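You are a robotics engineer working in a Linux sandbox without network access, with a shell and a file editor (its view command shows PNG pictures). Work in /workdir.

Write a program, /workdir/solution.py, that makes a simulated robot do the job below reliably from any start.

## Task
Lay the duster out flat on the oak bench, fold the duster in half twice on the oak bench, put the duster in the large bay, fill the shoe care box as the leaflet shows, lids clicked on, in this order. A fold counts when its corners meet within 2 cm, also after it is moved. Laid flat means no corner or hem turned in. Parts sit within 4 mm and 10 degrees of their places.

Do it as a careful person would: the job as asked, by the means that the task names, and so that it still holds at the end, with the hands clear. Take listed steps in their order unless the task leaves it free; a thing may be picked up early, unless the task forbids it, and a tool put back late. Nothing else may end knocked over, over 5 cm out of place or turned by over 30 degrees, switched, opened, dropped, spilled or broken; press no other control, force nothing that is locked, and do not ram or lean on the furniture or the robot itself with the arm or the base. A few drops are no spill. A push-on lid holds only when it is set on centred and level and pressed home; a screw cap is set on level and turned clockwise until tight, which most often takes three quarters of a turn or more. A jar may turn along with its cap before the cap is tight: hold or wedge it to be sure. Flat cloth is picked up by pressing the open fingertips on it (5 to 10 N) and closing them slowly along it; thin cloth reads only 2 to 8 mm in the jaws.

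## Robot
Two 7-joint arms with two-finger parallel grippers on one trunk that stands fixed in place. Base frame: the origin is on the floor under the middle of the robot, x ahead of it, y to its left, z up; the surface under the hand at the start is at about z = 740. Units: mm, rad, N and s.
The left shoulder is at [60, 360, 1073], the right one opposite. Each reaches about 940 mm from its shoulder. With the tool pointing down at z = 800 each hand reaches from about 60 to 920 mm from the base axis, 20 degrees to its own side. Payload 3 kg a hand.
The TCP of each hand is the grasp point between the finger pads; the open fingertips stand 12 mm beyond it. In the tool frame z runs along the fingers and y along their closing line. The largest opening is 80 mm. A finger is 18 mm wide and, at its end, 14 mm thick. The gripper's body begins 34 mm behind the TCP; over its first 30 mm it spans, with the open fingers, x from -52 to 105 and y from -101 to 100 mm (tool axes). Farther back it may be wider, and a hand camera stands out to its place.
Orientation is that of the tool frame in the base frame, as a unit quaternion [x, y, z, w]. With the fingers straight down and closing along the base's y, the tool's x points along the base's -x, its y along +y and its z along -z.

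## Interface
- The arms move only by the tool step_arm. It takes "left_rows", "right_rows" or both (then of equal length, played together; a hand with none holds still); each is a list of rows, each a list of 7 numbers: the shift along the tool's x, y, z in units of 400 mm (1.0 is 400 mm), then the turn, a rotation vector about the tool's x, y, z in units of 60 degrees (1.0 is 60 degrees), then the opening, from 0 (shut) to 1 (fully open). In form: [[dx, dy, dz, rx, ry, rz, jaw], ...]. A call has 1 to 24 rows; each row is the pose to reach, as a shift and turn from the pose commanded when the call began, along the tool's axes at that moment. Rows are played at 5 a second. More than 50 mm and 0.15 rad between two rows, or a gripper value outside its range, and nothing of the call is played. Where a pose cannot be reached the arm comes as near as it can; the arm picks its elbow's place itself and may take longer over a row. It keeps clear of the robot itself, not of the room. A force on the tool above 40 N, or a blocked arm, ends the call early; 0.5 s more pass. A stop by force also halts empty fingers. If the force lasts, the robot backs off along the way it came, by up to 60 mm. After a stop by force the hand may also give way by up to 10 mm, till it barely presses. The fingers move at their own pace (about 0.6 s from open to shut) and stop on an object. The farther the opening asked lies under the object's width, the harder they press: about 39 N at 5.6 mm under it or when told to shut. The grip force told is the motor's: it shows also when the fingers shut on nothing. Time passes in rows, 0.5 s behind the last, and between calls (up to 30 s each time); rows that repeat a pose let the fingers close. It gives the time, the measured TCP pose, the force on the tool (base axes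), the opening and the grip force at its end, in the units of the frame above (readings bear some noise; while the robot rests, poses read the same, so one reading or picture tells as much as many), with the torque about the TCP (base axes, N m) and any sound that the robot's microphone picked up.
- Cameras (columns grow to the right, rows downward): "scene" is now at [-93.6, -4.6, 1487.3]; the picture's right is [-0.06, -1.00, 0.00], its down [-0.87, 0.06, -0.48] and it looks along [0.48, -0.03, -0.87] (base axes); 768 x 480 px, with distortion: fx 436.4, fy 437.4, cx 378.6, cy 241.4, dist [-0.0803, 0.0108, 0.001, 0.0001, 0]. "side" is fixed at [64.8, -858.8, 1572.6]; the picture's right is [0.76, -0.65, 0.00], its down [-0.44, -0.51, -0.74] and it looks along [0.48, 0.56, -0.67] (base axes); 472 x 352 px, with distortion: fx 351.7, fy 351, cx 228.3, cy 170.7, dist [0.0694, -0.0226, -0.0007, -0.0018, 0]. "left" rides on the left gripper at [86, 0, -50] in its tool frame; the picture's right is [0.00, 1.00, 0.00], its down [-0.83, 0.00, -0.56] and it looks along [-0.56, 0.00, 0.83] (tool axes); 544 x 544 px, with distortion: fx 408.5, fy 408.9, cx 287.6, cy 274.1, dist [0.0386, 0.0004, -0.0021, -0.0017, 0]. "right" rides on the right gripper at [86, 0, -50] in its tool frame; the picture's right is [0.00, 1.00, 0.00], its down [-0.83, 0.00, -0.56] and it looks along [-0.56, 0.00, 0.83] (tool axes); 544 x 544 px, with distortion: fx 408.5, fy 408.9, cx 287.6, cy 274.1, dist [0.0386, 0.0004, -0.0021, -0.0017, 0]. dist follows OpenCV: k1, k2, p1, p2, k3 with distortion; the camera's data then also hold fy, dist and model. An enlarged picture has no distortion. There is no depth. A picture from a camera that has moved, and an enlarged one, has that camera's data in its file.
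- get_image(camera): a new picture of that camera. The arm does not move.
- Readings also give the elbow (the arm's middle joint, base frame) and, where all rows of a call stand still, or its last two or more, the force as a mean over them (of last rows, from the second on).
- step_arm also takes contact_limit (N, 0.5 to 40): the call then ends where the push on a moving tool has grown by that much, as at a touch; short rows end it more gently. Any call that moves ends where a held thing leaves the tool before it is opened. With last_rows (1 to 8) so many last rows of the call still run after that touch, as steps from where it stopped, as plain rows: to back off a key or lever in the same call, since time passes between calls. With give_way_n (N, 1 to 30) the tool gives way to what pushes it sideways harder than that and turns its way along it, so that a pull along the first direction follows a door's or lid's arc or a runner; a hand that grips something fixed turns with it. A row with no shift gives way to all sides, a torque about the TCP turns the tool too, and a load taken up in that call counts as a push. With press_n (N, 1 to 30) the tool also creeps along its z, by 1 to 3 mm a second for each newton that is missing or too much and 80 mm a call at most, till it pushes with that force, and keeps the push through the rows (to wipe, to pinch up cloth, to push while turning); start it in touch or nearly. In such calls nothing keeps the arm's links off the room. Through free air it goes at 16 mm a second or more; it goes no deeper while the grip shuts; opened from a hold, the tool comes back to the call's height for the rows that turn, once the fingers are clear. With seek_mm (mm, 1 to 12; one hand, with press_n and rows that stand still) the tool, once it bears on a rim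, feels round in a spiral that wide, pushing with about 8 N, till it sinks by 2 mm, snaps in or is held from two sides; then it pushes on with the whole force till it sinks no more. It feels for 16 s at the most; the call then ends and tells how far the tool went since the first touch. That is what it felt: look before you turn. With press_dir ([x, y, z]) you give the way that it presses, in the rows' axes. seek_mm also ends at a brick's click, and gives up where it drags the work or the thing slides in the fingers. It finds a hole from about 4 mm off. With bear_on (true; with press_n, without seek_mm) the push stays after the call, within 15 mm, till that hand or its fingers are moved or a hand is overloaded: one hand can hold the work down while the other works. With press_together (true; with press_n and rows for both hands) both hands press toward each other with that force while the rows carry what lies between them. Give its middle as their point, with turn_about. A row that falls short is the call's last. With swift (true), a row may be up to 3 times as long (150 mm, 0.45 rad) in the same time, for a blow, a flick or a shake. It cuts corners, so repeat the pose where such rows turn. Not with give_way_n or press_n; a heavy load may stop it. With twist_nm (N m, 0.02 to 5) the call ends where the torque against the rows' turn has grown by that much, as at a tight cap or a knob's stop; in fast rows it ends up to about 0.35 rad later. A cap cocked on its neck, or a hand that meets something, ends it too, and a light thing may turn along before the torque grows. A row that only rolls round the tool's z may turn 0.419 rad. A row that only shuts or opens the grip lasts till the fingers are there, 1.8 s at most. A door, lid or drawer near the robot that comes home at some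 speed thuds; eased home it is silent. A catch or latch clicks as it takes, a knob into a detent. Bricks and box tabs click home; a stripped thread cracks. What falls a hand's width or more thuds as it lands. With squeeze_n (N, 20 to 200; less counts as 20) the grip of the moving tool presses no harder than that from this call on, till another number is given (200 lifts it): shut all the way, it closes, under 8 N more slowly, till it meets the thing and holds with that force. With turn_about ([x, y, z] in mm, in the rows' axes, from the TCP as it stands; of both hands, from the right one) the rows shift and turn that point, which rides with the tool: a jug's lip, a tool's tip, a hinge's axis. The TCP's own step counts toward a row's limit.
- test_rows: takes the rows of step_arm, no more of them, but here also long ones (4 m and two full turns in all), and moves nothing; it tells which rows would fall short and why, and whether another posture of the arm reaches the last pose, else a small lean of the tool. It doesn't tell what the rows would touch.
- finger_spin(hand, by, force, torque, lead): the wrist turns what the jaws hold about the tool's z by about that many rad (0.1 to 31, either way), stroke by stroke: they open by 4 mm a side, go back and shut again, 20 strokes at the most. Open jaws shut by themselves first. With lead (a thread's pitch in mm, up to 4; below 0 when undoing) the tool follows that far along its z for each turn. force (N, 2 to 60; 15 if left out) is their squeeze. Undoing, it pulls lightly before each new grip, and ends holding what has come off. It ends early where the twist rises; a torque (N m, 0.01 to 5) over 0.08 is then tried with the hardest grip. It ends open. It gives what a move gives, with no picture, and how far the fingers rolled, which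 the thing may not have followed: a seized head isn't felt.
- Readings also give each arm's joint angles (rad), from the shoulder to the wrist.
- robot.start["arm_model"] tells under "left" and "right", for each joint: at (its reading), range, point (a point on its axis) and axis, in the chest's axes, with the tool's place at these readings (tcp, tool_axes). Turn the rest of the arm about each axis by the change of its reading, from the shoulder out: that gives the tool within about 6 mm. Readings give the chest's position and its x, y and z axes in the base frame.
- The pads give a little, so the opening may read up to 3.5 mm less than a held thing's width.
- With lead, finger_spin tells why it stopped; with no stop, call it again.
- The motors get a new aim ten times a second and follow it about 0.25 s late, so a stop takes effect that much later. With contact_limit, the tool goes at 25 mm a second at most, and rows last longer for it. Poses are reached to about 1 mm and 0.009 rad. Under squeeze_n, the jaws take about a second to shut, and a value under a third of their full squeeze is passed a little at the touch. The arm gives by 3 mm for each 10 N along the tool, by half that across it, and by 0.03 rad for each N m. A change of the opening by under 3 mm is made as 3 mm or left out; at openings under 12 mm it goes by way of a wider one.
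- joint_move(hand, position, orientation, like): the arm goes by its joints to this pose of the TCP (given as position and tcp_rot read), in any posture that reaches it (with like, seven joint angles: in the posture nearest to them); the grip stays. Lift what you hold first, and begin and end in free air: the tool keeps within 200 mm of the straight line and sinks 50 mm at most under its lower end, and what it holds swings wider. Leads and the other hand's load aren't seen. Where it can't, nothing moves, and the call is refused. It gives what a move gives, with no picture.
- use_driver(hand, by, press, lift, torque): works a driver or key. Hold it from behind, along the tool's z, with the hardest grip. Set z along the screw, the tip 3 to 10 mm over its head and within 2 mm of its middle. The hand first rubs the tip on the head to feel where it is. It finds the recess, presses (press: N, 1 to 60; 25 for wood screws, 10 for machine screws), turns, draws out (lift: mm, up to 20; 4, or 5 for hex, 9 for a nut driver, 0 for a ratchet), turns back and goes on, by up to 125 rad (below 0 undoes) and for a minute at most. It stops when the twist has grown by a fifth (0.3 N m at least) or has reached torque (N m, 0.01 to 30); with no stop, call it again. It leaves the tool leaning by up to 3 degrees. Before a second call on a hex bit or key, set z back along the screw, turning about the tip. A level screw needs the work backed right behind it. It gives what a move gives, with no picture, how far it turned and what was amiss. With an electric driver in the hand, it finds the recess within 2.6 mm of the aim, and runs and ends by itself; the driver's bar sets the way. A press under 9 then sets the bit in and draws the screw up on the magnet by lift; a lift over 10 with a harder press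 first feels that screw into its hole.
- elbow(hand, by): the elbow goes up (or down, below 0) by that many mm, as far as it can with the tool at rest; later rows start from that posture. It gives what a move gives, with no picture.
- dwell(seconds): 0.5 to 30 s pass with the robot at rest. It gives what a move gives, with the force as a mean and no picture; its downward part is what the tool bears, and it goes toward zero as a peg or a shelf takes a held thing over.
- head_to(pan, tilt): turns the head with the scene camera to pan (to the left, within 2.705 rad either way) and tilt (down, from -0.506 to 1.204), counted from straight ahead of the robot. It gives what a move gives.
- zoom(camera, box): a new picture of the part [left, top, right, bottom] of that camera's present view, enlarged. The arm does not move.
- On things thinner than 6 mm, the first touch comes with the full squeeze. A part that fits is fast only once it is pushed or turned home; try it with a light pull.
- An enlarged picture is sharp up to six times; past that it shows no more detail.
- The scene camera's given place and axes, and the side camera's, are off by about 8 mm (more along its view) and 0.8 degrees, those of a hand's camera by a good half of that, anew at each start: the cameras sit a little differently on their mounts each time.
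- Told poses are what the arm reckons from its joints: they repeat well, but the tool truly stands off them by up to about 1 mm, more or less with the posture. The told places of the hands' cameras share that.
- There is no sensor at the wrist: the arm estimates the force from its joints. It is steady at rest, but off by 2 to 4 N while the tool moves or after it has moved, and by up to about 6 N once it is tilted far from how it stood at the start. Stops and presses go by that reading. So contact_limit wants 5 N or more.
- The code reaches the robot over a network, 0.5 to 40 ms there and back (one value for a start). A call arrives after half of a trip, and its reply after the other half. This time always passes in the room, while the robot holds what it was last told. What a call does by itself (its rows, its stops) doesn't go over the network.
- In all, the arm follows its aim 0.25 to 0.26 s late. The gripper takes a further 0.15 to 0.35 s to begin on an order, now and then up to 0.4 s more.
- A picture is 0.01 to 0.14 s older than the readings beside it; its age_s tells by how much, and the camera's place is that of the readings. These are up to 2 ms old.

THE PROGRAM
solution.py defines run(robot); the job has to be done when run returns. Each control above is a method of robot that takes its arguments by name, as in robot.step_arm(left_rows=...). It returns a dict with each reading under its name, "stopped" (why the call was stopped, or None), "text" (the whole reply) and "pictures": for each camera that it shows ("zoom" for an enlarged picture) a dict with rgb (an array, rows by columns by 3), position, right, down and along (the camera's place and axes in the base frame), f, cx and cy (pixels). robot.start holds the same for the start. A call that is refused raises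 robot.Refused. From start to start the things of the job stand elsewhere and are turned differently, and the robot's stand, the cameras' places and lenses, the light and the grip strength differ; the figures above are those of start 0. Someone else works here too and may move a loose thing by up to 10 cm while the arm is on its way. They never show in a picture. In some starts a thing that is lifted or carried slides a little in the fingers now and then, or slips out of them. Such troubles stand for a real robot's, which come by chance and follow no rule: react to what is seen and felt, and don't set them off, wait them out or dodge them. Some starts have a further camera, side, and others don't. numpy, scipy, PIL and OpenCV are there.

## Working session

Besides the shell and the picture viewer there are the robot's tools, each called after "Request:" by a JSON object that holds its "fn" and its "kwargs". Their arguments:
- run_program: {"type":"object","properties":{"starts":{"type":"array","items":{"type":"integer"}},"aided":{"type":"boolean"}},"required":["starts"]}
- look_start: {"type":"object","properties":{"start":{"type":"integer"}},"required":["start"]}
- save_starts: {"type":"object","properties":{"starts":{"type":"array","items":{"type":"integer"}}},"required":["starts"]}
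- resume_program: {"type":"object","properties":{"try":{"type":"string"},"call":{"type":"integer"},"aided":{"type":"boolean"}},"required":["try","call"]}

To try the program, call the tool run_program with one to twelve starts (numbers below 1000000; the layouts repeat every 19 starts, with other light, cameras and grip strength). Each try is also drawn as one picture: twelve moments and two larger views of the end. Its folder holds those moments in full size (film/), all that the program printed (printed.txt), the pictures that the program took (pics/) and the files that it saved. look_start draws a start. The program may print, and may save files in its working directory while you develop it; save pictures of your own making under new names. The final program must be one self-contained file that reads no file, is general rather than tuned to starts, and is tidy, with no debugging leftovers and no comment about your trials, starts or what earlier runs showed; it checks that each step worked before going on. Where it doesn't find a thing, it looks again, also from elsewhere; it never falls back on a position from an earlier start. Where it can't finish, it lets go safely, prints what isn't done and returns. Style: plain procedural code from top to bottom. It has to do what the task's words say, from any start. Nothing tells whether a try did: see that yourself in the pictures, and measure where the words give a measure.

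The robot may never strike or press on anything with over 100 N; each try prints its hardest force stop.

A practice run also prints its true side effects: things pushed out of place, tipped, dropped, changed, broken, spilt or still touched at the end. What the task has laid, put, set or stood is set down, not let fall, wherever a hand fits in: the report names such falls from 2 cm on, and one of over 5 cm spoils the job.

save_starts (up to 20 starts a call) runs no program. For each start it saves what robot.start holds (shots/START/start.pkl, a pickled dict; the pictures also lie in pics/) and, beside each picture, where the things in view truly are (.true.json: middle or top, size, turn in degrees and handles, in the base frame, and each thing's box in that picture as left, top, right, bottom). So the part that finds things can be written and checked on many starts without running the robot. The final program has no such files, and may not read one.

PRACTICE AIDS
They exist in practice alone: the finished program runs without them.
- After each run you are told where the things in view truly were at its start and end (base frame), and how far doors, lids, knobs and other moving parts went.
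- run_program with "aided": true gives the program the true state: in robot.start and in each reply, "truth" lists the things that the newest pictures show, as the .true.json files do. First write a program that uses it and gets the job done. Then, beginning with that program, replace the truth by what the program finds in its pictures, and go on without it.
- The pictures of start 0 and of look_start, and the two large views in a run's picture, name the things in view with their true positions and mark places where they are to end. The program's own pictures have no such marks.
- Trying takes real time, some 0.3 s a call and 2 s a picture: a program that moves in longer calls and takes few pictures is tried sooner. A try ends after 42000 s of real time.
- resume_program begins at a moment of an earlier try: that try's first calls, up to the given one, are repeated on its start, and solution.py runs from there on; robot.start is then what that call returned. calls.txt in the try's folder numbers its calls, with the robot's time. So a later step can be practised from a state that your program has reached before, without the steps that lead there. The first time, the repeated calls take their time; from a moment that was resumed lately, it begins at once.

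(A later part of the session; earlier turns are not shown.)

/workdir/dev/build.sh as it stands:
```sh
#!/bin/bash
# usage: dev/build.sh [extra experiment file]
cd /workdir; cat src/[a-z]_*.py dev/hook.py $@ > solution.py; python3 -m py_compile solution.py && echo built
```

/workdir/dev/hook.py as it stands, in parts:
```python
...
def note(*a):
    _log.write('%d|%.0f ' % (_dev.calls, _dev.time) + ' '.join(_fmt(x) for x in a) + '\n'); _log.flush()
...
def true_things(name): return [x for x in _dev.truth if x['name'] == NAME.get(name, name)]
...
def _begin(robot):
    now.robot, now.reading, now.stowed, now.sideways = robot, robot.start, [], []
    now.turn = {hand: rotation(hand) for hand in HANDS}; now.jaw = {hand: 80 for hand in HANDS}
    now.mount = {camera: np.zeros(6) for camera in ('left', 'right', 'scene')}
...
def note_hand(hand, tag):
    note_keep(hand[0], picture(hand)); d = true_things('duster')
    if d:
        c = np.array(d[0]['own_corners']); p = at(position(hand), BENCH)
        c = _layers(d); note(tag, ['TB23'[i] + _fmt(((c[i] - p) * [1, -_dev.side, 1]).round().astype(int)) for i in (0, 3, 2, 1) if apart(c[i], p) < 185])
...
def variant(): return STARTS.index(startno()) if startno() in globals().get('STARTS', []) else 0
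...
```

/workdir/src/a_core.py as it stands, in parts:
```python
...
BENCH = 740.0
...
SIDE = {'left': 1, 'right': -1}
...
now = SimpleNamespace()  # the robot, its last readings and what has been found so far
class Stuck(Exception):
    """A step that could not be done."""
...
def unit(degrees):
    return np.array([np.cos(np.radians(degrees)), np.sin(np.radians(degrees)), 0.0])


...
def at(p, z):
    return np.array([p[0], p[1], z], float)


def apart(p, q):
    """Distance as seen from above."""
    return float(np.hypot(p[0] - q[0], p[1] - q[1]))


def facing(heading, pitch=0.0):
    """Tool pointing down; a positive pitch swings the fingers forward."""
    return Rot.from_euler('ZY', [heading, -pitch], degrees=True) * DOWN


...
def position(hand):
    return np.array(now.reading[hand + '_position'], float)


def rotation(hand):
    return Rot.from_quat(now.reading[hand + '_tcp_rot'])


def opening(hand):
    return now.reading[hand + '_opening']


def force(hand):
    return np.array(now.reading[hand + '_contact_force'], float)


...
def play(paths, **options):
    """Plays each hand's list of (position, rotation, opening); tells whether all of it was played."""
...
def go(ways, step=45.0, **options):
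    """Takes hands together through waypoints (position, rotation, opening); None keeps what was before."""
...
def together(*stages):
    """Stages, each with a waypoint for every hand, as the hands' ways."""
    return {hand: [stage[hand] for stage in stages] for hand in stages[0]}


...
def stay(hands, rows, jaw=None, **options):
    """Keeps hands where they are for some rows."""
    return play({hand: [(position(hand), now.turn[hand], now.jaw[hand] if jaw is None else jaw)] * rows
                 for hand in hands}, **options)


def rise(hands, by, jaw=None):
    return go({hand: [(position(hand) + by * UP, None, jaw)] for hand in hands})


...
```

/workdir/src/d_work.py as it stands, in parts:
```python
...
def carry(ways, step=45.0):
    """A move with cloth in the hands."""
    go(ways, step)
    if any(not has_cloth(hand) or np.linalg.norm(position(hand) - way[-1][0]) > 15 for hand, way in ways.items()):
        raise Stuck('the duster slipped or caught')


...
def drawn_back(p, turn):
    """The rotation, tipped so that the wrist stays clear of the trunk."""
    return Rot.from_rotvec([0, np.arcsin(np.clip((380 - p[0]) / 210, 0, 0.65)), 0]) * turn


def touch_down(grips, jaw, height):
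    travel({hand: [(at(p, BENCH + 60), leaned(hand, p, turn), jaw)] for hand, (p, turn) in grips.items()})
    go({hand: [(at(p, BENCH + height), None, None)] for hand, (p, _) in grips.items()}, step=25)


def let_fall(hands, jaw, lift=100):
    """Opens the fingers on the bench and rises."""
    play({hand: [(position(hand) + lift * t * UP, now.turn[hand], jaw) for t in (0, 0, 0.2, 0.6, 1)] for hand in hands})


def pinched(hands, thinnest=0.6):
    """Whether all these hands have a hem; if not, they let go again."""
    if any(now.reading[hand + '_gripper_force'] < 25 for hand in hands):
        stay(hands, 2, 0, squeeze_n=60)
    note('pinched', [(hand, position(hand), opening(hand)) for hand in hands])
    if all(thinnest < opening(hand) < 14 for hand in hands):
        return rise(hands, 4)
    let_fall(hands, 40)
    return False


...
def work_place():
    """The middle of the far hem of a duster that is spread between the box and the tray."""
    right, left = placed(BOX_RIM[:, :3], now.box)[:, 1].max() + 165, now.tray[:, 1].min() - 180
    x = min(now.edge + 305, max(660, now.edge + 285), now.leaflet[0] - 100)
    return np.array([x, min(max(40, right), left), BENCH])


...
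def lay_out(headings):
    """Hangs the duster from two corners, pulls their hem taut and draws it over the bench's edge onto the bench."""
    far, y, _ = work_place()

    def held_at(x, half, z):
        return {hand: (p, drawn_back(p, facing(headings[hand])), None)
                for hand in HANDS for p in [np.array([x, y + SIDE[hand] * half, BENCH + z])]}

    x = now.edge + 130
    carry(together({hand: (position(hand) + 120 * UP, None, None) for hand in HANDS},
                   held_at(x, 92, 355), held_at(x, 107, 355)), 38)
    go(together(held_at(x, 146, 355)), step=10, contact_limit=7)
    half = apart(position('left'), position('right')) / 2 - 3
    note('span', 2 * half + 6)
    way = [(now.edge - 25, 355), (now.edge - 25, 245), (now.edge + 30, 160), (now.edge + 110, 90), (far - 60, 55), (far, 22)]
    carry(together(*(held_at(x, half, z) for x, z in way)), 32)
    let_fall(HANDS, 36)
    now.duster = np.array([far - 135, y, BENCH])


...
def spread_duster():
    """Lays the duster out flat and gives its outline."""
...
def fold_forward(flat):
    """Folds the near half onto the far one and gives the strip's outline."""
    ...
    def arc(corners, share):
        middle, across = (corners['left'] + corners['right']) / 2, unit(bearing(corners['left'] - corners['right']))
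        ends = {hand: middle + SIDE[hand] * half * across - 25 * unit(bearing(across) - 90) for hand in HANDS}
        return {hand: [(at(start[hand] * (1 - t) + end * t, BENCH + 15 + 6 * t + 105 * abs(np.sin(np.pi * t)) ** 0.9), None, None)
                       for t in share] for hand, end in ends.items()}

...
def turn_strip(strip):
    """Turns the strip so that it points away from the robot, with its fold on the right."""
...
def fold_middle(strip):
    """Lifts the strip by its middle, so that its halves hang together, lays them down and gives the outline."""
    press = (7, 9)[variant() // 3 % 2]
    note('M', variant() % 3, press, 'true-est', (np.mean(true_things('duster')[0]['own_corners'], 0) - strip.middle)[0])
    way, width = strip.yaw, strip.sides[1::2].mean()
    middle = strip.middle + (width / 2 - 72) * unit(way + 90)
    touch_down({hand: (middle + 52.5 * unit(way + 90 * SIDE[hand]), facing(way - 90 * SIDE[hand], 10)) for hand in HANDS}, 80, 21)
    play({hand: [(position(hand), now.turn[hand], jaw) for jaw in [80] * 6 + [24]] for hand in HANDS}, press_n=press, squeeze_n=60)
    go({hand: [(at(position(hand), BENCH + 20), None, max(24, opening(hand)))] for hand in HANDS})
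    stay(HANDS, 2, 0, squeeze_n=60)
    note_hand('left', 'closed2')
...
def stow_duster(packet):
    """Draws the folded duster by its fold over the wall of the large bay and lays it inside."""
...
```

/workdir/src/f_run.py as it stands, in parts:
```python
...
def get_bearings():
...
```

```bash
cd /workdir
python3 - <<'E'
s = open('src/d_work.py').read()
s = s.replace("""        return rise(hands, 4)
    let_fall(hands, 40)
""", """        if rise(hands, 4) or all(map(has_cloth, hands)) and rise(hands, 4):
            return True
    let_fall(hands, 40)
""")
s = s.replace("""ends = {hand: middle + SIDE[hand] * half * across - 25""", """ends = {hand: middle + (SIDE[hand] * half + 5) * across - 25""")
a = s.index("    press = (7, 9)")
b = s.index("    let_fall(HANDS, 36)\n    go({hand: [(position(hand) + [0, 30")
s = s[:a] + '''    narrow, height = ((24, 30), (13, 18), (13, 28))[variant() % 3]
    note('M', narrow, height, 'true-est', (np.mean(true_things('duster')[0]['own_corners'], 0) - strip.middle)[0])
    way, width = strip.yaw, strip.sides[1::2].mean()
    middle = strip.middle + (width / 2 - 72) * unit(way + 90)
    touch_down({hand: (middle + 52.5 * unit(way + 90 * SIDE[hand]), facing(way - 90 * SIDE[hand], 10)) for hand in HANDS}, 80, 21)
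    stay(HANDS, 6, press_n=7)
    note('moments', [(now.reading[hand + '_moment'][1], force(hand)[2], np.degrees(rotation(hand).apply([0, 1, 0])[2])) for hand in HANDS])
    play({hand: [(position(hand), now.turn[hand], jaw) for jaw in (80, narrow)] for hand in HANDS}, press_n=7, squeeze_n=60)
    note_hand('left', 'closed1')
    go({hand: [(at(position(hand), BENCH + height), None, max(narrow, opening(hand)))] for hand in HANDS})
    stay(HANDS, 2, 0, squeeze_n=60)
    note_hand('left', 'closed2')
    if not pinched(HANDS):
        raise Stuck("the duster's middle could not be picked up")
    half = apart(position('left'), position('right')) / 2

    def held_at(middle, z, way=0.0):
        return {hand: (p, drawn_back(p, facing(way - 90 * SIDE[hand], 10)), None)
                for hand in HANDS for p in [at(middle + half * unit(way + 90 * SIDE[hand]), BENCH + z)]}

    middle, top, ahead = (position('left') + position('right')) / 2, work_place() + [20, 0, 0], unit(0)
    carry(together(held_at(middle, 90, way), held_at(middle, 145 + height, way), *[held_at(top, 145 + height)] * 4), 25)
    note_hand('left', 'hang'); note([opening(hand) for hand in HANDS])
    carry(together(*(held_at(top - back * ahead, z) for back, z in ((0, 115 + height), (150, 75), (182, 45), (200, 28)))), 18)
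    note_hand('left', 'landed2')
''' + s[b:]
open('src/d_work.py', 'w').write(s)
E
cat > dev/y1.py <<'E'
STARTS = [266, 267, 268, 269, 270, 271, 272, 273, 275, 277, 278, 281]
def main(robot):
    try:
        _begin(robot); get_bearings()
        stow_duster(fold_middle(turn_strip(fold_forward(spread_duster()))))
    except Stuck as e: note('PRINT Stopped', e)
E
cat > dev/ml.sh <<'E'
#!/bin/bash
# usage: ml.sh run: second-fold log
for d in $(ls -d /workdir/runs/$1_start* | sort -V); do echo -n "== ${d##*start} "; grep FOLD1 $d/log.txt | tail -1 | cut -d' ' -f3- | sed -E 's/\[74.,7..\].*//' | tr '\n' ' '; grep -E "PRINT|Error|TEXT stopped" $d/log.txt | cut -d' ' -f2- | cut -c1-60 | tr '\n' ';'
sed -n '/ M /,/=====/p' $d/log.txt | grep -vE "TEXT|place|box|untwisted|END|slide from|spine|PRINT|${2:-zzz}" | cut -d' ' -f2- | sed -E 's/pinched \[\[(right|left),\[[^]]*,([0-9.]*)\],([0-9.]*)\]\]/P z\2 o\3/; s/pinched .*\],([0-9.]*)\],.*\],([0-9.]*)\]\]/P \1 \2/; s/(bay .*) z7.*/\1/; s/SPREAD /S/; s/ z74. \[\[/ (/' | cut -c1-110 | uniq | awk '{printf "%s%s", $0, (length($0) > 40 ? "\n  " : "; ")} END {print ""}'; done
E
chmod +x dev/ml.sh; dev/build.sh dev/y1.py; N=3 P=0 python3 dev/stub.py 049_start133 266 2>&1 | cut -c1-200
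```

```text
built
266 ok 135.9 108
97|126 pinched [[right,[504.2,-251.6,760.0],2.5]]
100|128 place 118 score 0.36 moved [-0.88,0.88,0.00,-0.57] true-est [0.45,0.57]
108|136 END real 9.3
```

Request:
{"fn": "run_program", "kwargs": {"starts": [266,267,268,269,270,271,272,273,275,277,278,281], "aided": true}}

```text
start 266: the program ran to its end; ended at 177 s after 131 calls; force stops 0; side effects: none; picture: runs/056_start266/film.png
truly, at the start (base frame, mm): duster middle [439.0, -38.0, 758.0], its own corners [[504.0, -127.0, 757.0], [449.0, -74.0, 741.0], [364.0, -21.0, 741.0], [402.0, -136.0, 746.0]], 27% lying open; oak bench top [645.0, -62.0, 740.0], turned -90.0 degrees; large bay top [488.0, -406.0, 748.0], turned -96.0 degrees; shoe care box middle [550.0, -412.0, 758.0], turned -96.0 degrees; polish tin middle [471.0, 247.0, 755.0], turned -94.0 degrees; polish tin middle [482.0, 397.0, 755.0], turned -94.0 degrees; polish tin middle [476.0, 322.0, 755.0], turned -94.0 degrees; polish dauber middle [692.0, 326.0, 790.0], turned -94.0 degrees; polish dauber middle [697.0, 386.0, 790.0], turned -94.0 degrees; shining brush middle [631.0, 270.0, 763.0], turned -94.0 degrees; polish lid middle [561.0, 316.0, 750.0], turned -94.0 degrees; polish lid middle [555.0, 241.0, 750.0], turned -94.0 degrees; polish lid middle [567.0, 390.0, 750.0], turned -94.0 degrees; polish tray middle [576.0, 315.0, 756.0], turned -94.0 degrees; shoe care leaflet middle [775.0, -62.0, 873.0], turned -90.0 degrees; yellow t-shirt middle [742.0, 549.0, 772.0], its own corners (two of the hem, then the upper outer ends) [[821.0, 553.0, 741.0], [749.0, 545.0, 741.0], [693.0, 648.0, 741.0], [796.0, 472.0, 741.0]], the middle of its top edge [658.0, 572.0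, 745.0], 20% lying open
truly, at the end (base frame, mm): duster middle [491.0, -401.0, 753.0], its own corners [[425.0, -334.0, 751.0], [429.0, -334.0, 749.0], [425.0, -334.0, 753.0], [450.0, -306.0, 749.0]], 28% lying open; oak bench top [645.0, -62.0, 740.0], turned -90.0 degrees; large bay top [488.0, -406.0, 748.0], turned -96.0 degrees; shoe care box middle [550.0, -412.0, 758.0], turned -96.0 degrees; polish tin middle [471.0, 247.0, 755.0], turned -94.0 degrees; polish tin middle [482.0, 397.0, 755.0], turned -94.0 degrees; polish tin middle [476.0, 322.0, 755.0], turned -94.0 degrees; polish dauber middle [692.0, 326.0, 790.0], turned -94.0 degrees; polish dauber middle [697.0, 386.0, 790.0], turned -94.0 degrees; shining brush middle [631.0, 270.0, 763.0], turned -94.0 degrees; polish lid middle [561.0, 316.0, 750.0], turned -94.0 degrees; polish lid middle [555.0, 241.0, 750.0], turned -94.0 degrees; polish lid middle [567.0, 390.0, 750.0], turned -94.0 degrees; polish tray middle [576.0, 315.0, 756.0], turned -94.0 degrees; yellow t-shirt middle [742.0, 549.0, 772.0], its own corners (two of the hem, then the upper outer ends) [[821.0, 553.0, 741.0], [749.0, 545.0, 741.0], [693.0, 648.0, 741.0], [796.0, 472.0, 741.0]], the middle of its top edge [658.0, 572.0, 745.0], 20% lying open

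start 267: the program ran to its end; ended at 176 s after 127 calls; force stops 0; side effects: none; picture: runs/056_start267/film.png
truly, at the start (base frame, mm): duster middle [539.0, -138.0, 758.0], its own corners [[604.0, -227.0, 757.0], [549.0, -174.0, 741.0], [464.0, -121.0, 741.0], [502.0, -236.0, 746.0]], 27% lying open; oak bench top [745.0, -162.0, 740.0], turned -90.0 degrees; large bay top [546.0, -499.0, 748.0], turned -82.0 degrees; shoe care box middle [608.0, -490.0, 758.0], turned -82.0 degrees; polish tin middle [563.0, 116.0, 755.0], turned -91.0 degrees; polish tin middle [564.0, 266.0, 755.0], turned -91.0 degrees; polish tin middle [564.0, 191.0, 755.0], turned -91.0 degrees; polish dauber middle [779.0, 209.0, 790.0], turned -91.0 degrees; polish dauber middle [779.0, 269.0, 790.0], turned -91.0 degrees; shining brush middle [721.0, 149.0, 763.0], turned -91.0 degrees; polish lid middle [649.0, 190.0, 750.0], turned -91.0 degrees; polish lid middle [648.0, 115.0, 750.0], turned -91.0 degrees; polish lid middle [649.0, 265.0, 750.0], turned -91.0 degrees
truly, at the end (base frame, mm): duster middle [548.0, -500.0, 752.0], its own corners [[471.0, -441.0, 751.0], [469.0, -442.0, 749.0], [470.0, -437.0, 754.0], [476.0, -437.0, 752.0]], 26% lying open; oak bench top [745.0, -162.0, 740.0], turned -90.0 degrees; large bay top [546.0, -499.0, 748.0], turned -82.0 degrees; shoe care box middle [608.0, -490.0, 758.0], turned -82.0 degrees; polish tin middle [563.0, 116.0, 755.0], turned -91.0 degrees; polish tin middle [564.0, 266.0, 755.0], turned -91.0 degrees; polish tin middle [564.0, 191.0, 755.0], turned -91.0 degrees; polish dauber middle [779.0, 209.0, 790.0], turned -91.0 degrees; polish dauber middle [779.0, 269.0, 790.0], turned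 -91.0 degrees; shining brush middle [721.0, 149.0, 763.0], turned -91.0 degrees; polish lid middle [649.0, 190.0, 750.0], turned -91.0 degrees; polish lid middle [648.0, 115.0, 750.0], turned -91.0 degrees; polish lid middle [649.0, 265.0, 750.0], turned -91.0 degrees; polish tray middle [664.0, 190.0, 756.0], turned -91.0 degrees; yellow t-shirt middle [842.0, 449.0, 772.0], its own corners (two of the hem, then the upper outer ends) [[921.0, 453.0, 741.0], [849.0, 445.0, 741.0], [793.0, 548.0, 741.0], [897.0, 372.0, 741.0]], the middle of its top edge [758.0, 472.0, 745.0], 20% lying open

start 268: the program ran to its end; ended at 179 s after 131 calls; force stops 0; side effects: none; picture: runs/056_start268/film.png
truly, at the start (base frame, mm): duster middle [539.0, 62.0, 758.0], its own corners [[604.0, -27.0, 757.0], [549.0, 26.0, 741.0], [464.0, 79.0, 741.0], [502.0, -36.0, 746.0]], 27% lying open; oak bench top [745.0, 38.0, 740.0], turned -90.0 degrees; large bay top [617.0, -260.0, 748.0], turned -98.0 degrees; shoe care box middle [679.0, -268.0, 758.0], turned -98.0 degrees; polish tin middle [560.0, 293.0, 755.0], turned -90.0 degrees; polish tin middle [560.0, 443.0, 755.0], turned -90.0 degrees; polish tin middle [560.0, 368.0, 755.0], turned -90.0 degrees; polish dauber middle [775.0, 388.0, 790.0], turned -90.0 degrees; polish dauber middle [775.0, 448.0, 790.0], turned -90.0 degrees; shining brush middle [718.0, 328.0, 763.0], turned -90.0 degrees; polish lid middle [645.0, 368.0, 750.0], turned -90.0 degrees; polish lid middle [645.0, 293.0, 750.0], turned -90.0 degrees; polish lid middle [645.0, 443.0, 750.0], turned -90.0 degrees; polish tray middle [660.0, 368.0, 756.0], turned -90.0 degrees; shoe care leaflet middle [875.0, 38.0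, 873.0], turned -90.0 degrees
truly, at the end (base frame, mm): duster middle [618.0, -264.0, 752.0], its own corners [[557.0, -188.0, 753.0], [557.0, -191.0, 749.0], [554.0, -187.0, 754.0], [559.0, -187.0, 754.0]], 26% lying open; oak bench top [745.0, 38.0, 740.0], turned -90.0 degrees; large bay top [617.0, -260.0, 748.0], turned -98.0 degrees; shoe care box middle [679.0, -268.0, 758.0], turned -98.0 degrees; polish tin middle [560.0, 293.0, 755.0], turned -90.0 degrees; polish tin middle [560.0, 443.0, 755.0], turned -90.0 degrees; polish tin middle [560.0, 368.0, 755.0], turned -90.0 degrees; polish dauber middle [775.0, 388.0, 790.0], turned -90.0 degrees; polish dauber middle [775.0, 448.0, 790.0], turned -90.0 degrees; shining brush middle [718.0, 328.0, 763.0], turned -90.0 degrees; polish lid middle [645.0, 368.0, 750.0], turned -90.0 degrees; polish lid middle [645.0, 293.0, 750.0], turned -90.0 degrees; polish lid middle [645.0, 443.0, 750.0], turned -90.0 degrees; polish tray middle [660.0, 368.0, 756.0], turned -90.0 degrees

start 269: the program ran to its end; ended at 173 s after 130 calls; force stops 0; side effects: none; picture: runs/056_start269/film.png
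truly, at the start (base frame, mm): duster middle [539.0, -38.0, 758.0], its own corners [[604.0, -127.0, 757.0], [549.0, -74.0, 741.0], [464.0, -21.0, 741.0], [502.0, -136.0, 746.0]], 27% lying open; oak bench top [745.0, -62.0, 740.0], turned -90.0 degrees; large bay top [568.0, -354.0, 748.0], turned -105.0 degrees; shoe care box middle [629.0, -370.0, 758.0], turned -105.0 degrees; polish tin middle [574.0, 218.0, 755.0], turned -91.0 degrees; polish tin middle [576.0, 368.0, 755.0], turned -91.0 degrees; polish tin middle [575.0, 293.0, 755.0], turned -91.0 degrees; polish dauber middle [790.0, 310.0, 790.0], turned -91.0 degrees; polish dauber middle [791.0, 370.0, 790.0], turned -91.0 degrees; shining brush middle [733.0, 251.0, 763.0], turned -91.0 degrees; polish lid middle [660.0, 292.0, 750.0], turned -91.0 degrees; polish lid middle [659.0, 217.0, 750.0], turned -91.0 degrees; polish lid middle [661.0, 367.0, 750.0], turned -91.0 degrees; polish tray middle [675.0, 292.0, 756.0], turned -91.0 degrees
truly, at the end (base frame, mm): duster middle [572.0, -355.0, 752.0], its own corners [[522.0, -270.0, 753.0], [523.0, -272.0, 749.0], [527.0, -269.0, 754.0], [532.0, -268.0, 755.0]], 26% lying open; oak bench top [745.0, -62.0, 740.0], turned -90.0 degrees; large bay top [568.0, -354.0, 748.0], turned -105.0 degrees; shoe care box middle [629.0, -370.0, 758.0], turned -105.0 degrees; polish tin middle [574.0, 218.0, 755.0], turned -91.0 degrees; polish tin middle [576.0, 368.0, 755.0], turned -91.0 degrees; polish tin middle [575.0, 293.0, 755.0], turned -91.0 degrees; polish dauber middle [790.0, 310.0, 790.0], turned -91.0 degrees; polish dauber middle [791.0, 370.0, 790.0], turned -91.0 degrees; shining brush middle [733.0, 251.0, 763.0], turned -91.0 degrees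; polish lid middle [660.0, 292.0, 750.0], turned -91.0 degrees; polish lid middle [659.0, 217.0, 750.0], turned -91.0 degrees; polish lid middle [661.0, 367.0, 750.0], turned -91.0 degrees; polish tray middle [675.0, 292.0, 756.0], turned -91.0 degrees

start 270: the program ran to its end; ended at 174 s after 131 calls; force stops 0; side effects: none; picture: runs/056_start270/film.png
truly, at the start (base frame, mm): duster middle [489.0, 12.0, 758.0], its own corners [[554.0, -77.0, 757.0], [499.0, -24.0, 741.0], [414.0, 29.0, 741.0], [452.0, -86.0, 746.0]], 27% lying open; oak bench top [695.0, -12.0, 740.0], turned -90.0 degrees; large bay top [537.0, -342.0, 748.0], turned -97.0 degrees; shoe care box middle [599.0, -350.0, 758.0], turned -97.0 degrees; polish tin middle [510.0, 244.0, 755.0], turned -90.0 degrees; polish tin middle [510.0, 394.0, 755.0], turned -90.0 degrees; polish tin middle [510.0, 319.0, 755.0], turned -90.0 degrees; polish dauber middle [725.0, 339.0, 790.0], turned -90.0 degrees; polish dauber middle [725.0, 399.0, 790.0], turned -90.0 degrees; shining brush middle [668.0, 279.0, 763.0], turned -90.0 degrees; polish lid middle [595.0, 319.0, 750.0], turned -90.0 degrees; polish lid middle [595.0, 244.0, 750.0], turned -90.0 degrees; polish lid middle [595.0, 394.0, 750.0], turned -90.0 degrees; shoe care leaflet middle [825.0, -12.0, 873.0], turned -90.0 degrees; polish tray middle [610.0, 319.0, 756.0], turned -90.0 degrees
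truly, at the end (base frame, mm): duster middle [538.0, -344.0, 752.0], its own corners [[473.0, -269.0, 752.0], [474.0, -270.0, 749.0], [476.0, -268.0, 754.0], [483.0, -266.0, 754.0]], 26% lying open; oak bench top [695.0, -12.0, 740.0], turned -90.0 degrees; large bay top [537.0, -342.0, 748.0], turned -97.0 degrees; shoe care box middle [599.0, -350.0, 758.0], turned -97.0 degrees; polish tin middle [510.0, 244.0, 755.0], turned -90.0 degrees; polish tin middle [510.0, 394.0, 755.0], turned -90.0 degrees; polish tin middle [510.0, 319.0, 755.0], turned -90.0 degrees; polish dauber middle [725.0, 339.0, 790.0], turned -90.0 degrees; polish dauber middle [725.0, 399.0, 790.0], turned -90.0 degrees; shining brush middle [668.0, 279.0, 763.0], turned -90.0 degrees; polish lid middle [595.0, 319.0, 750.0], turned -90.0 degrees; polish lid middle [595.0, 244.0, 750.0], turned -90.0 degrees; polish lid middle [595.0, 394.0, 750.0], turned -90.0 degrees; polish tray middle [610.0, 319.0, 756.0], turned -90.0 degrees

start 271: the program ran to its end; ended at 179 s after 128 calls; force stops 0; side effects: none; picture: runs/056_start271/film.png
truly, at the start (base frame, mm): duster middle [489.0, 62.0, 758.0], its own corners [[554.0, -27.0, 757.0], [499.0, 26.0, 741.0], [414.0, 79.0, 741.0], [452.0, -36.0, 746.0]], 27% lying open; oak bench top [695.0, 38.0, 740.0], turned -90.0 degrees; large bay top [540.0, -303.0, 748.0], turned -97.0 degrees; shoe care box middle [602.0, -311.0, 758.0], turned -97.0 degrees; polish tin middle [507.0, 316.0, 755.0], turned -95.0 degrees; polish tin middle [520.0, 466.0, 755.0], turned -95.0 degrees; polish tin middle [513.0, 391.0, 755.0], turned -95.0 degrees; polish dauber middle [729.0, 392.0, 790.0], turned -95.0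 degrees; polish dauber middle [734.0, 452.0, 790.0], turned -95.0 degrees; shining brush middle [667.0, 338.0, 763.0], turned -95.0 degrees; polish lid middle [598.0, 384.0, 750.0], turned -95.0 degrees; polish lid middle [591.0, 309.0, 750.0], turned -95.0 degrees; polish lid middle [605.0, 458.0, 750.0], turned -95.0 degrees; polish tray middle [613.0, 382.0, 756.0], turned -95.0 degrees; shoe care leaflet middle [825.0, 38.0, 873.0], turned -90.0 degrees
truly, at the end (base frame, mm): duster middle [539.0, -307.0, 752.0], its own corners [[477.0, -232.0, 754.0], [478.0, -234.0, 749.0], [477.0, -231.0, 755.0], [481.0, -230.0, 756.0]], 26% lying open; oak bench top [695.0, 38.0, 740.0], turned -90.0 degrees; large bay top [540.0, -303.0, 748.0], turned -97.0 degrees; shoe care box middle [602.0, -311.0, 758.0], turned -97.0 degrees; polish tin middle [507.0, 316.0, 755.0], turned -95.0 degrees; polish tin middle [520.0, 466.0, 755.0], turned -95.0 degrees; polish tin middle [513.0, 391.0, 755.0], turned -95.0 degrees; polish dauber middle [729.0, 392.0, 790.0], turned -95.0 degrees; polish dauber middle [734.0, 452.0, 790.0], turned -95.0 degrees; shining brush middle [667.0, 338.0, 763.0], turned -95.0 degrees; polish lid middle [598.0, 384.0, 750.0], turned -95.0 degrees; polish lid middle [591.0, 309.0, 750.0], turned -95.0 degrees; polish lid middle [605.0, 458.0, 750.0], turned -95.0 degrees; polish tray middle [613.0, 382.0, 756.0], turned -95.0 degrees

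start 272: the program ran to its end; ended at 173 s after 126 calls; force stops 1, the hardest at 40 N; side effects: none; picture: runs/056_start272/film.png
truly, at the start (base frame, mm): duster middle [439.0, 12.0, 758.0], its own corners [[504.0, -77.0, 757.0], [449.0, -24.0, 741.0], [364.0, 29.0, 741.0], [402.0, -86.0, 746.0]], 27% lying open; oak bench top [645.0, -12.0, 740.0], turned -90.0 degrees; large bay top [481.0, -314.0, 748.0], turned -121.0 degrees; shoe care box middle [535.0, -346.0, 758.0], turned -121.0 degrees; polish tin middle [474.0, 269.0, 755.0], turned -90.0 degrees; polish tin middle [473.0, 419.0, 755.0], turned -90.0 degrees; polish tin middle [473.0, 344.0, 755.0], turned -90.0 degrees; polish dauber middle [688.0, 366.0, 790.0], turned -90.0 degrees; polish dauber middle [688.0, 426.0, 790.0], turned -90.0 degrees; shining brush middle [632.0, 305.0, 763.0], turned -90.0 degrees; polish lid middle [558.0, 344.0, 750.0], turned -90.0 degrees; polish lid middle [559.0, 269.0, 750.0], turned -90.0 degrees; polish lid middle [558.0, 419.0, 750.0], turned -90.0 degrees; polish tray middle [573.0, 345.0, 756.0], turned -90.0 degrees; shoe care leaflet middle [775.0, -12.0, 873.0], turned -90.0 degrees; yellow t-shirt middle [742.0, 599.0, 772.0], its own corners (two of the hem, then the upper outer ends) [[821.0, 603.0, 741.0], [749.0, 595.0, 741.0], [693.0, 698.0, 741.0], [796.0, 522.0, 741.0]], the middle of its top edge [658.0, 622.0, 745.0], 20% lying open
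truly, at the end (base frame, mm): duster middle [470.0, -315.0, 753.0], its own corners [[449.0, -222.0, 752.0], [448.0, -221.0, 749.0], [414.0, -234.0, 772.0], [450.0, -220.0, 754.0]], 28% lying open; oak bench top [645.0, -12.0, 740.0], turned -90.0 degrees; large bay top [481.0, -314.0, 748.0], turned -121.0 degrees; shoe care box middle [535.0, -346.0, 758.0], turned -121.0 degrees; polish tin middle [474.0, 269.0, 755.0], turned -90.0 degrees; polish tin middle [473.0, 419.0, 755.0], turned -90.0 degrees; polish tin middle [473.0, 344.0, 755.0], turned -90.0 degrees; polish dauber middle [688.0, 366.0, 790.0], turned -90.0 degrees; polish dauber middle [688.0, 426.0, 790.0], turned -90.0 degrees; shining brush middle [632.0, 305.0, 763.0], turned -90.0 degrees; polish lid middle [558.0, 344.0, 750.0], turned -90.0 degrees; polish lid middle [559.0, 269.0, 750.0], turned -90.0 degrees; polish lid middle [558.0, 419.0, 750.0], turned -90.0 degrees; polish tray middle [573.0, 345.0, 756.0], turned -90.0 degrees; yellow t-shirt middle [742.0, 599.0, 772.0], its own corners (two of the hem, then the upper outer ends) [[821.0, 603.0, 741.0], [749.0, 595.0, 741.0], [693.0, 698.0, 741.0], [796.0, 522.0, 741.0]], the middle of its top edge [658.0, 622.0, 745.0], 20% lying open

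start 273: the program ran to its end; ended at 173 s after 126 calls; force stops 0; side effects: none; picture: runs/056_start273/film.png
truly, at the start (base frame, mm): duster middle [439.0, -38.0, 758.0], its own corners [[504.0, -127.0, 757.0], [449.0, -74.0, 741.0], [364.0, -21.0, 741.0], [402.0, -136.0, 746.0]], 27% lying open; oak bench top [645.0, -62.0, 740.0], turned -90.0 degrees; large bay top [466.0, -317.0, 748.0], turned -117.0 degrees; shoe care box middle [522.0, -345.0, 758.0], turned -117.0 degrees; polish tin middle [493.0, 231.0, 755.0], turned -91.0 degrees; polish tin middle [494.0, 381.0, 755.0], turned -91.0 degrees; polish tin middle [493.0, 306.0, 755.0], turned -91.0 degrees; polish dauber middle [709.0, 324.0, 790.0], turned -91.0 degrees; polish dauber middle [709.0, 384.0, 790.0], turned -91.0 degrees; shining brush middle [651.0, 264.0, 763.0], turned -91.0 degrees; polish lid middle [578.0, 305.0, 750.0], turned -91.0 degrees; polish lid middle [578.0, 230.0, 750.0], turned -91.0 degrees; polish lid middle [579.0, 380.0, 750.0], turned -91.0 degrees; polish tray middle [593.0, 305.0, 756.0], turned -91.0 degrees; shoe care leaflet middle [781.0, -58.0, 873.0], turned -90.0 degrees
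truly, at the end (base frame, mm): duster middle [466.0, -319.0, 752.0], its own corners [[437.0, -224.0, 750.0], [439.0, -225.0, 749.0], [434.0, -226.0, 754.0], [441.0, -224.0, 752.0]], 27% lying open; oak bench top [645.0, -62.0, 740.0], turned -90.0 degrees; large bay top [466.0, -317.0, 748.0], turned -117.0 degrees; shoe care box middle [522.0, -345.0, 758.0], turned -117.0 degrees; polish tin middle [493.0, 231.0, 755.0], turned -91.0 degrees; polish tin middle [494.0, 381.0, 755.0], turned -91.0 degrees; polish tin middle [493.0, 306.0, 755.0], turned -91.0 degrees; polish dauber middle [709.0, 324.0, 790.0], turned -91.0 degrees; polish dauber middle [709.0, 384.0, 790.0], turned -91.0 degrees; shining brush middle [651.0, 264.0, 763.0], turned -91.0 degrees; polish lid middle [578.0, 305.0, 750.0], turned -91.0 degrees; polish lid middle [578.0, 230.0, 750.0], turned -91.0 degrees; polish lid middle [579.0, 380.0, 750.0], turned -91.0 degrees; polish tray middle [593.0, 305.0, 756.0], turned -91.0 degrees; yellow t-shirt middle [742.0, 549.0, 772.0], its own corners (two of the hem, then the upper outer ends) [[821.0, 553.0, 741.0], [749.0, 545.0, 741.0], [693.0, 648.0, 741.0], [796.0, 472.0, 741.0]], the middle of its top edge [658.0, 572.0, 745.0], 20% lying open

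start 275: the program ran to its end; ended at 176 s after 127 calls; force stops 0; side effects: none; picture: runs/056_start275/film.png
truly, at the start (base frame, mm): duster middle [489.0, 62.0, 758.0], its own corners [[554.0, -27.0, 757.0], [499.0, 26.0, 741.0], [414.0, 79.0, 741.0], [452.0, -36.0, 746.0]], 27% lying open; oak bench top [695.0, 38.0, 740.0], turned -90.0 degrees; large bay top [555.0, -264.0, 748.0], turned -121.0 degrees; shoe care box middle [609.0, -296.0, 758.0], turned -121.0 degrees; polish tin middle [538.0, 334.0, 755.0], turned -93.0 degrees; polish tin middle [546.0, 484.0, 755.0], turned -93.0 degrees; polish tin middle [542.0, 409.0, 755.0], turned -93.0 degrees; polish dauber middle [758.0, 418.0, 790.0], turned -93.0 degrees; polish dauber middle [761.0, 478.0, 790.0], turned -93.0 degrees; shining brush middle [698.0, 361.0, 763.0], turned -93.0 degrees; polish lid middle [627.0, 405.0, 750.0], turned -93.0 degrees; polish lid middle [623.0, 330.0, 750.0], turned -93.0 degrees; polish lid middle [631.0, 480.0, 750.0], turned -93.0 degrees; polish tray middle [642.0, 404.0, 756.0], turned -93.0 degrees; shoe care leaflet middle [835.0, 43.0, 873.0], turned -90.0 degrees; yellow t-shirt middle [792.0, 649.0, 772.0], its own corners (two of the hem, then the upper outer ends) [[871.0, 653.0, 741.0], [799.0, 645.0, 741.0], [743.0, 747.0, 741.0], [847.0, 572.0, 741.0]], the middle of its top edge [708.0, 671.0, 745.0], 20% lying open
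truly, at the end (base frame, mm): duster middle [553.0, -261.0, 752.0], its own corners [[527.0, -164.0, 751.0], [522.0, -171.0, 749.0], [518.0, -172.0, 749.0], [534.0, -165.0, 752.0]], 27% lying open; oak bench top [695.0, 38.0, 740.0], turned -90.0 degrees; large bay top [555.0, -264.0, 748.0], turned -121.0 degrees; shoe care box middle [609.0, -296.0, 758.0], turned -121.0 degrees; polish tin middle [538.0, 334.0, 755.0], turned -93.0 degrees; polish tin middle [546.0, 484.0, 755.0], turned -93.0 degrees; polish tin middle [542.0, 409.0, 755.0], turned -93.0 degrees; polish dauber middle [758.0, 418.0, 790.0], turned -93.0 degrees; polish dauber middle [761.0, 478.0, 790.0], turned -93.0 degrees; shining brush middle [698.0, 361.0, 763.0], turned -93.0 degrees; polish lid middle [627.0, 405.0, 750.0], turned -93.0 degrees; polish lid middle [623.0, 330.0, 750.0], turned -93.0 degrees; polish lid middle [631.0, 480.0, 750.0], turned -93.0 degrees; polish tray middle [642.0, 404.0, 756.0], turned -93.0 degrees

start 277: the program ran to its end; ended at 176 s after 132 calls; force stops 1, the hardest at 40 N; side effects: none; picture: runs/056_start277/film.png
truly, at the start (base frame, mm): duster middle [439.0, -88.0, 758.0], its own corners [[504.0, -177.0, 757.0], [449.0, -124.0, 741.0], [364.0, -71.0, 741.0], [402.0, -186.0, 746.0]], 27% lying open; oak bench top [645.0, -112.0, 740.0], turned -90.0 degrees; large bay top [478.0, -354.0, 748.0], turned -117.0 degrees; shoe care box middle [534.0, -382.0, 758.0], turned -117.0 degrees; polish tin middle [478.0, 170.0, 755.0], turned -87.0 degrees; polish tin middle [470.0, 319.0, 755.0], turned -87.0 degrees; polish tin middle [474.0, 245.0, 755.0], turned -87.0 degrees; polish dauber middle [688.0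, 276.0, 790.0], turned -87.0 degrees; polish dauber middle [685.0, 336.0, 790.0], turned -87.0 degrees; shining brush middle [634.0, 213.0, 763.0], turned -87.0 degrees; polish lid middle [559.0, 249.0, 750.0], turned -87.0 degrees; polish lid middle [563.0, 174.0, 750.0], turned -87.0 degrees; polish lid middle [555.0, 324.0, 750.0], turned -87.0 degrees; shoe care leaflet middle [775.0, -112.0, 873.0], turned -90.0 degrees; polish tray middle [574.0, 250.0, 756.0], turned -87.0 degrees
truly, at the end (base frame, mm): duster middle [480.0, -353.0, 752.0], its own corners [[452.0, -260.0, 751.0], [452.0, -260.0, 749.0], [450.0, -259.0, 752.0], [456.0, -260.0, 752.0]], 26% lying open; oak bench top [645.0, -112.0, 740.0], turned -90.0 degrees; large bay top [478.0, -354.0, 748.0], turned -117.0 degrees; shoe care box middle [534.0, -382.0, 758.0], turned -117.0 degrees; polish tin middle [478.0, 170.0, 755.0], turned -87.0 degrees; polish tin middle [470.0, 319.0, 755.0], turned -87.0 degrees; polish tin middle [474.0, 245.0, 755.0], turned -87.0 degrees; polish dauber middle [688.0, 276.0, 790.0], turned -87.0 degrees; polish dauber middle [685.0, 336.0, 790.0], turned -87.0 degrees; shining brush middle [634.0, 213.0, 763.0], turned -87.0 degrees; polish lid middle [559.0, 249.0, 750.0], turned -87.0 degrees; polish lid middle [563.0, 174.0, 750.0], turned -87.0 degrees; polish lid middle [555.0, 324.0, 750.0], turned -87.0 degrees; polish tray middle [574.0, 250.0, 756.0], turned -87.0 degrees; yellow t-shirt middle [742.0, 499.0, 772.0], its own corners (two of the hem, then the upper outer ends) [[821.0, 503.0, 741.0], [749.0, 495.0, 741.0], [693.0, 598.0, 741.0], [797.0, 422.0, 741.0]], the middle of its top edge [658.0, 522.0, 745.0], 20% lying open; shoe care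 leaflet middle [775.0, -112.0, 873.0], turned -90.0 degrees

start 278: the program ran to its end; ended at 185 s after 133 calls; force stops 0; side effects: none; picture: runs/056_start278/film.png
truly, at the start (base frame, mm): duster middle [439.0, -138.0, 758.0], its own corners [[504.0, -227.0, 757.0], [449.0, -174.0, 741.0], [364.0, -121.0, 741.0], [402.0, -236.0, 746.0]], 27% lying open; oak bench top [645.0, -162.0, 740.0], turned -90.0 degrees; large bay top [458.0, -450.0, 748.0], turned -115.0 degrees; shoe care box middle [515.0, -475.0, 758.0], turned -115.0 degrees; polish tin middle [458.0, 122.0, 755.0], turned -94.0 degrees; polish tin middle [469.0, 272.0, 755.0], turned -94.0 degrees; polish tin middle [464.0, 197.0, 755.0], turned -94.0 degrees; polish dauber middle [680.0, 201.0, 790.0], turned -94.0 degrees; polish dauber middle [684.0, 261.0, 790.0], turned -94.0 degrees; shining brush middle [618.0, 145.0, 763.0], turned -94.0 degrees; polish lid middle [549.0, 190.0, 750.0], turned -94.0 degrees; polish lid middle [543.0, 116.0, 750.0], turned -94.0 degrees; polish lid middle [554.0, 265.0, 750.0], turned -94.0 degrees; polish tray middle [563.0, 189.0, 756.0], turned -94.0 degrees; shoe care leaflet middle [788.0, -174.0, 873.0], turned -92.0 degrees
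truly, at the end (base frame, mm): duster middle [457.0, -453.0, 752.0], its own corners [[424.0, -361.0, 750.0], [426.0, -361.0, 749.0], [420.0, -362.0, 756.0], [433.0, -361.0, 753.0]], 26% lying open; oak bench top [645.0, -162.0, 740.0], turned -90.0 degrees; large bay top [458.0, -450.0, 748.0], turned -115.0 degrees; shoe care box middle [515.0, -475.0, 758.0], turned -115.0 degrees; polish tin middle [458.0, 122.0, 755.0], turned -94.0 degrees; polish tin middle [469.0, 272.0, 755.0], turned -94.0 degrees; polish tin middle [464.0, 197.0, 755.0], turned -94.0 degrees; polish dauber middle [680.0, 201.0, 790.0], turned -94.0 degrees; polish dauber middle [684.0, 261.0, 790.0], turned -94.0 degrees; shining brush middle [618.0, 145.0, 763.0], turned -94.0 degrees; polish lid middle [549.0, 190.0, 750.0], turned -94.0 degrees; polish lid middle [543.0, 116.0, 750.0], turned -94.0 degrees; polish lid middle [554.0, 265.0, 750.0], turned -94.0 degrees; yellow t-shirt middle [742.0, 449.0, 772.0], its own corners (two of the hem, then the upper outer ends) [[821.0, 453.0, 741.0], [749.0, 445.0, 741.0], [693.0, 548.0, 741.0], [797.0, 372.0, 741.0]], the middle of its top edge [658.0, 472.0, 745.0], 20% lying open; polish tray middle [563.0, 189.0, 756.0], turned -94.0 degrees

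start 281: the program ran to its end; ended at 182 s after 129 calls; force stops 0; side effects: none; picture: runs/056_start281/film.png
truly, at the start (base frame, mm): duster middle [589.0, 12.0, 758.0], its own corners [[654.0, -77.0, 757.0], [599.0, -23.0, 741.0], [514.0, 29.0, 741.0], [552.0, -86.0, 746.0]], 27% lying open; oak bench top [795.0, -12.0, 740.0], turned -90.0 degrees; large bay top [605.0, -251.0, 748.0], turned -112.0 degrees; shoe care box middle [664.0, -274.0, 758.0], turned -112.0 degrees; polish tin middle [608.0, 295.0, 755.0], turned -98.0 degrees; polish tin middle [629.0, 443.0, 755.0], turned -98.0 degrees; polish tin middle [619.0, 369.0, 755.0], turned -98.0 degrees; polish dauber middle [835.0, 359.0, 790.0], turned -98.0 degrees; polish dauber middle [843.0, 418.0, 790.0], turned -98.0 degrees; shining brush middle [770.0, 307.0, 763.0], turned -98.0 degrees; polish lid middle [703.0, 357.0, 750.0], turned -98.0 degrees; polish lid middle [692.0, 283.0, 750.0], turned -98.0 degrees; polish lid middle [713.0, 431.0, 750.0], turned -98.0 degrees
truly, at the end (base frame, mm): duster middle [611.0, -252.0, 752.0], its own corners [[579.0, -155.0, 752.0], [575.0, -166.0, 749.0], [574.0, -165.0, 752.0], [588.0, -157.0, 753.0]], 27% lying open; oak bench top [795.0, -12.0, 740.0], turned -90.0 degrees; large bay top [605.0, -251.0, 748.0], turned -112.0 degrees; shoe care box middle [664.0, -274.0, 758.0], turned -112.0 degrees; polish tin middle [608.0, 295.0, 755.0], turned -98.0 degrees; polish tin middle [629.0, 443.0, 755.0], turned -98.0 degrees; polish tin middle [619.0, 369.0, 755.0], turned -98.0 degrees; polish dauber middle [835.0, 359.0, 790.0], turned -98.0 degrees; polish dauber middle [843.0, 418.0, 790.0], turned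 -98.0 degrees; shining brush middle [770.0, 307.0, 763.0], turned -98.0 degrees; polish lid middle [703.0, 357.0, 750.0], turned -98.0 degrees; polish lid middle [692.0, 283.0, 750.0], turned -98.0 degrees; polish lid middle [713.0, 431.0, 750.0], turned -98.0 degrees; polish tray middle [718.0, 355.0, 756.0], turned -98.0 degrees
```

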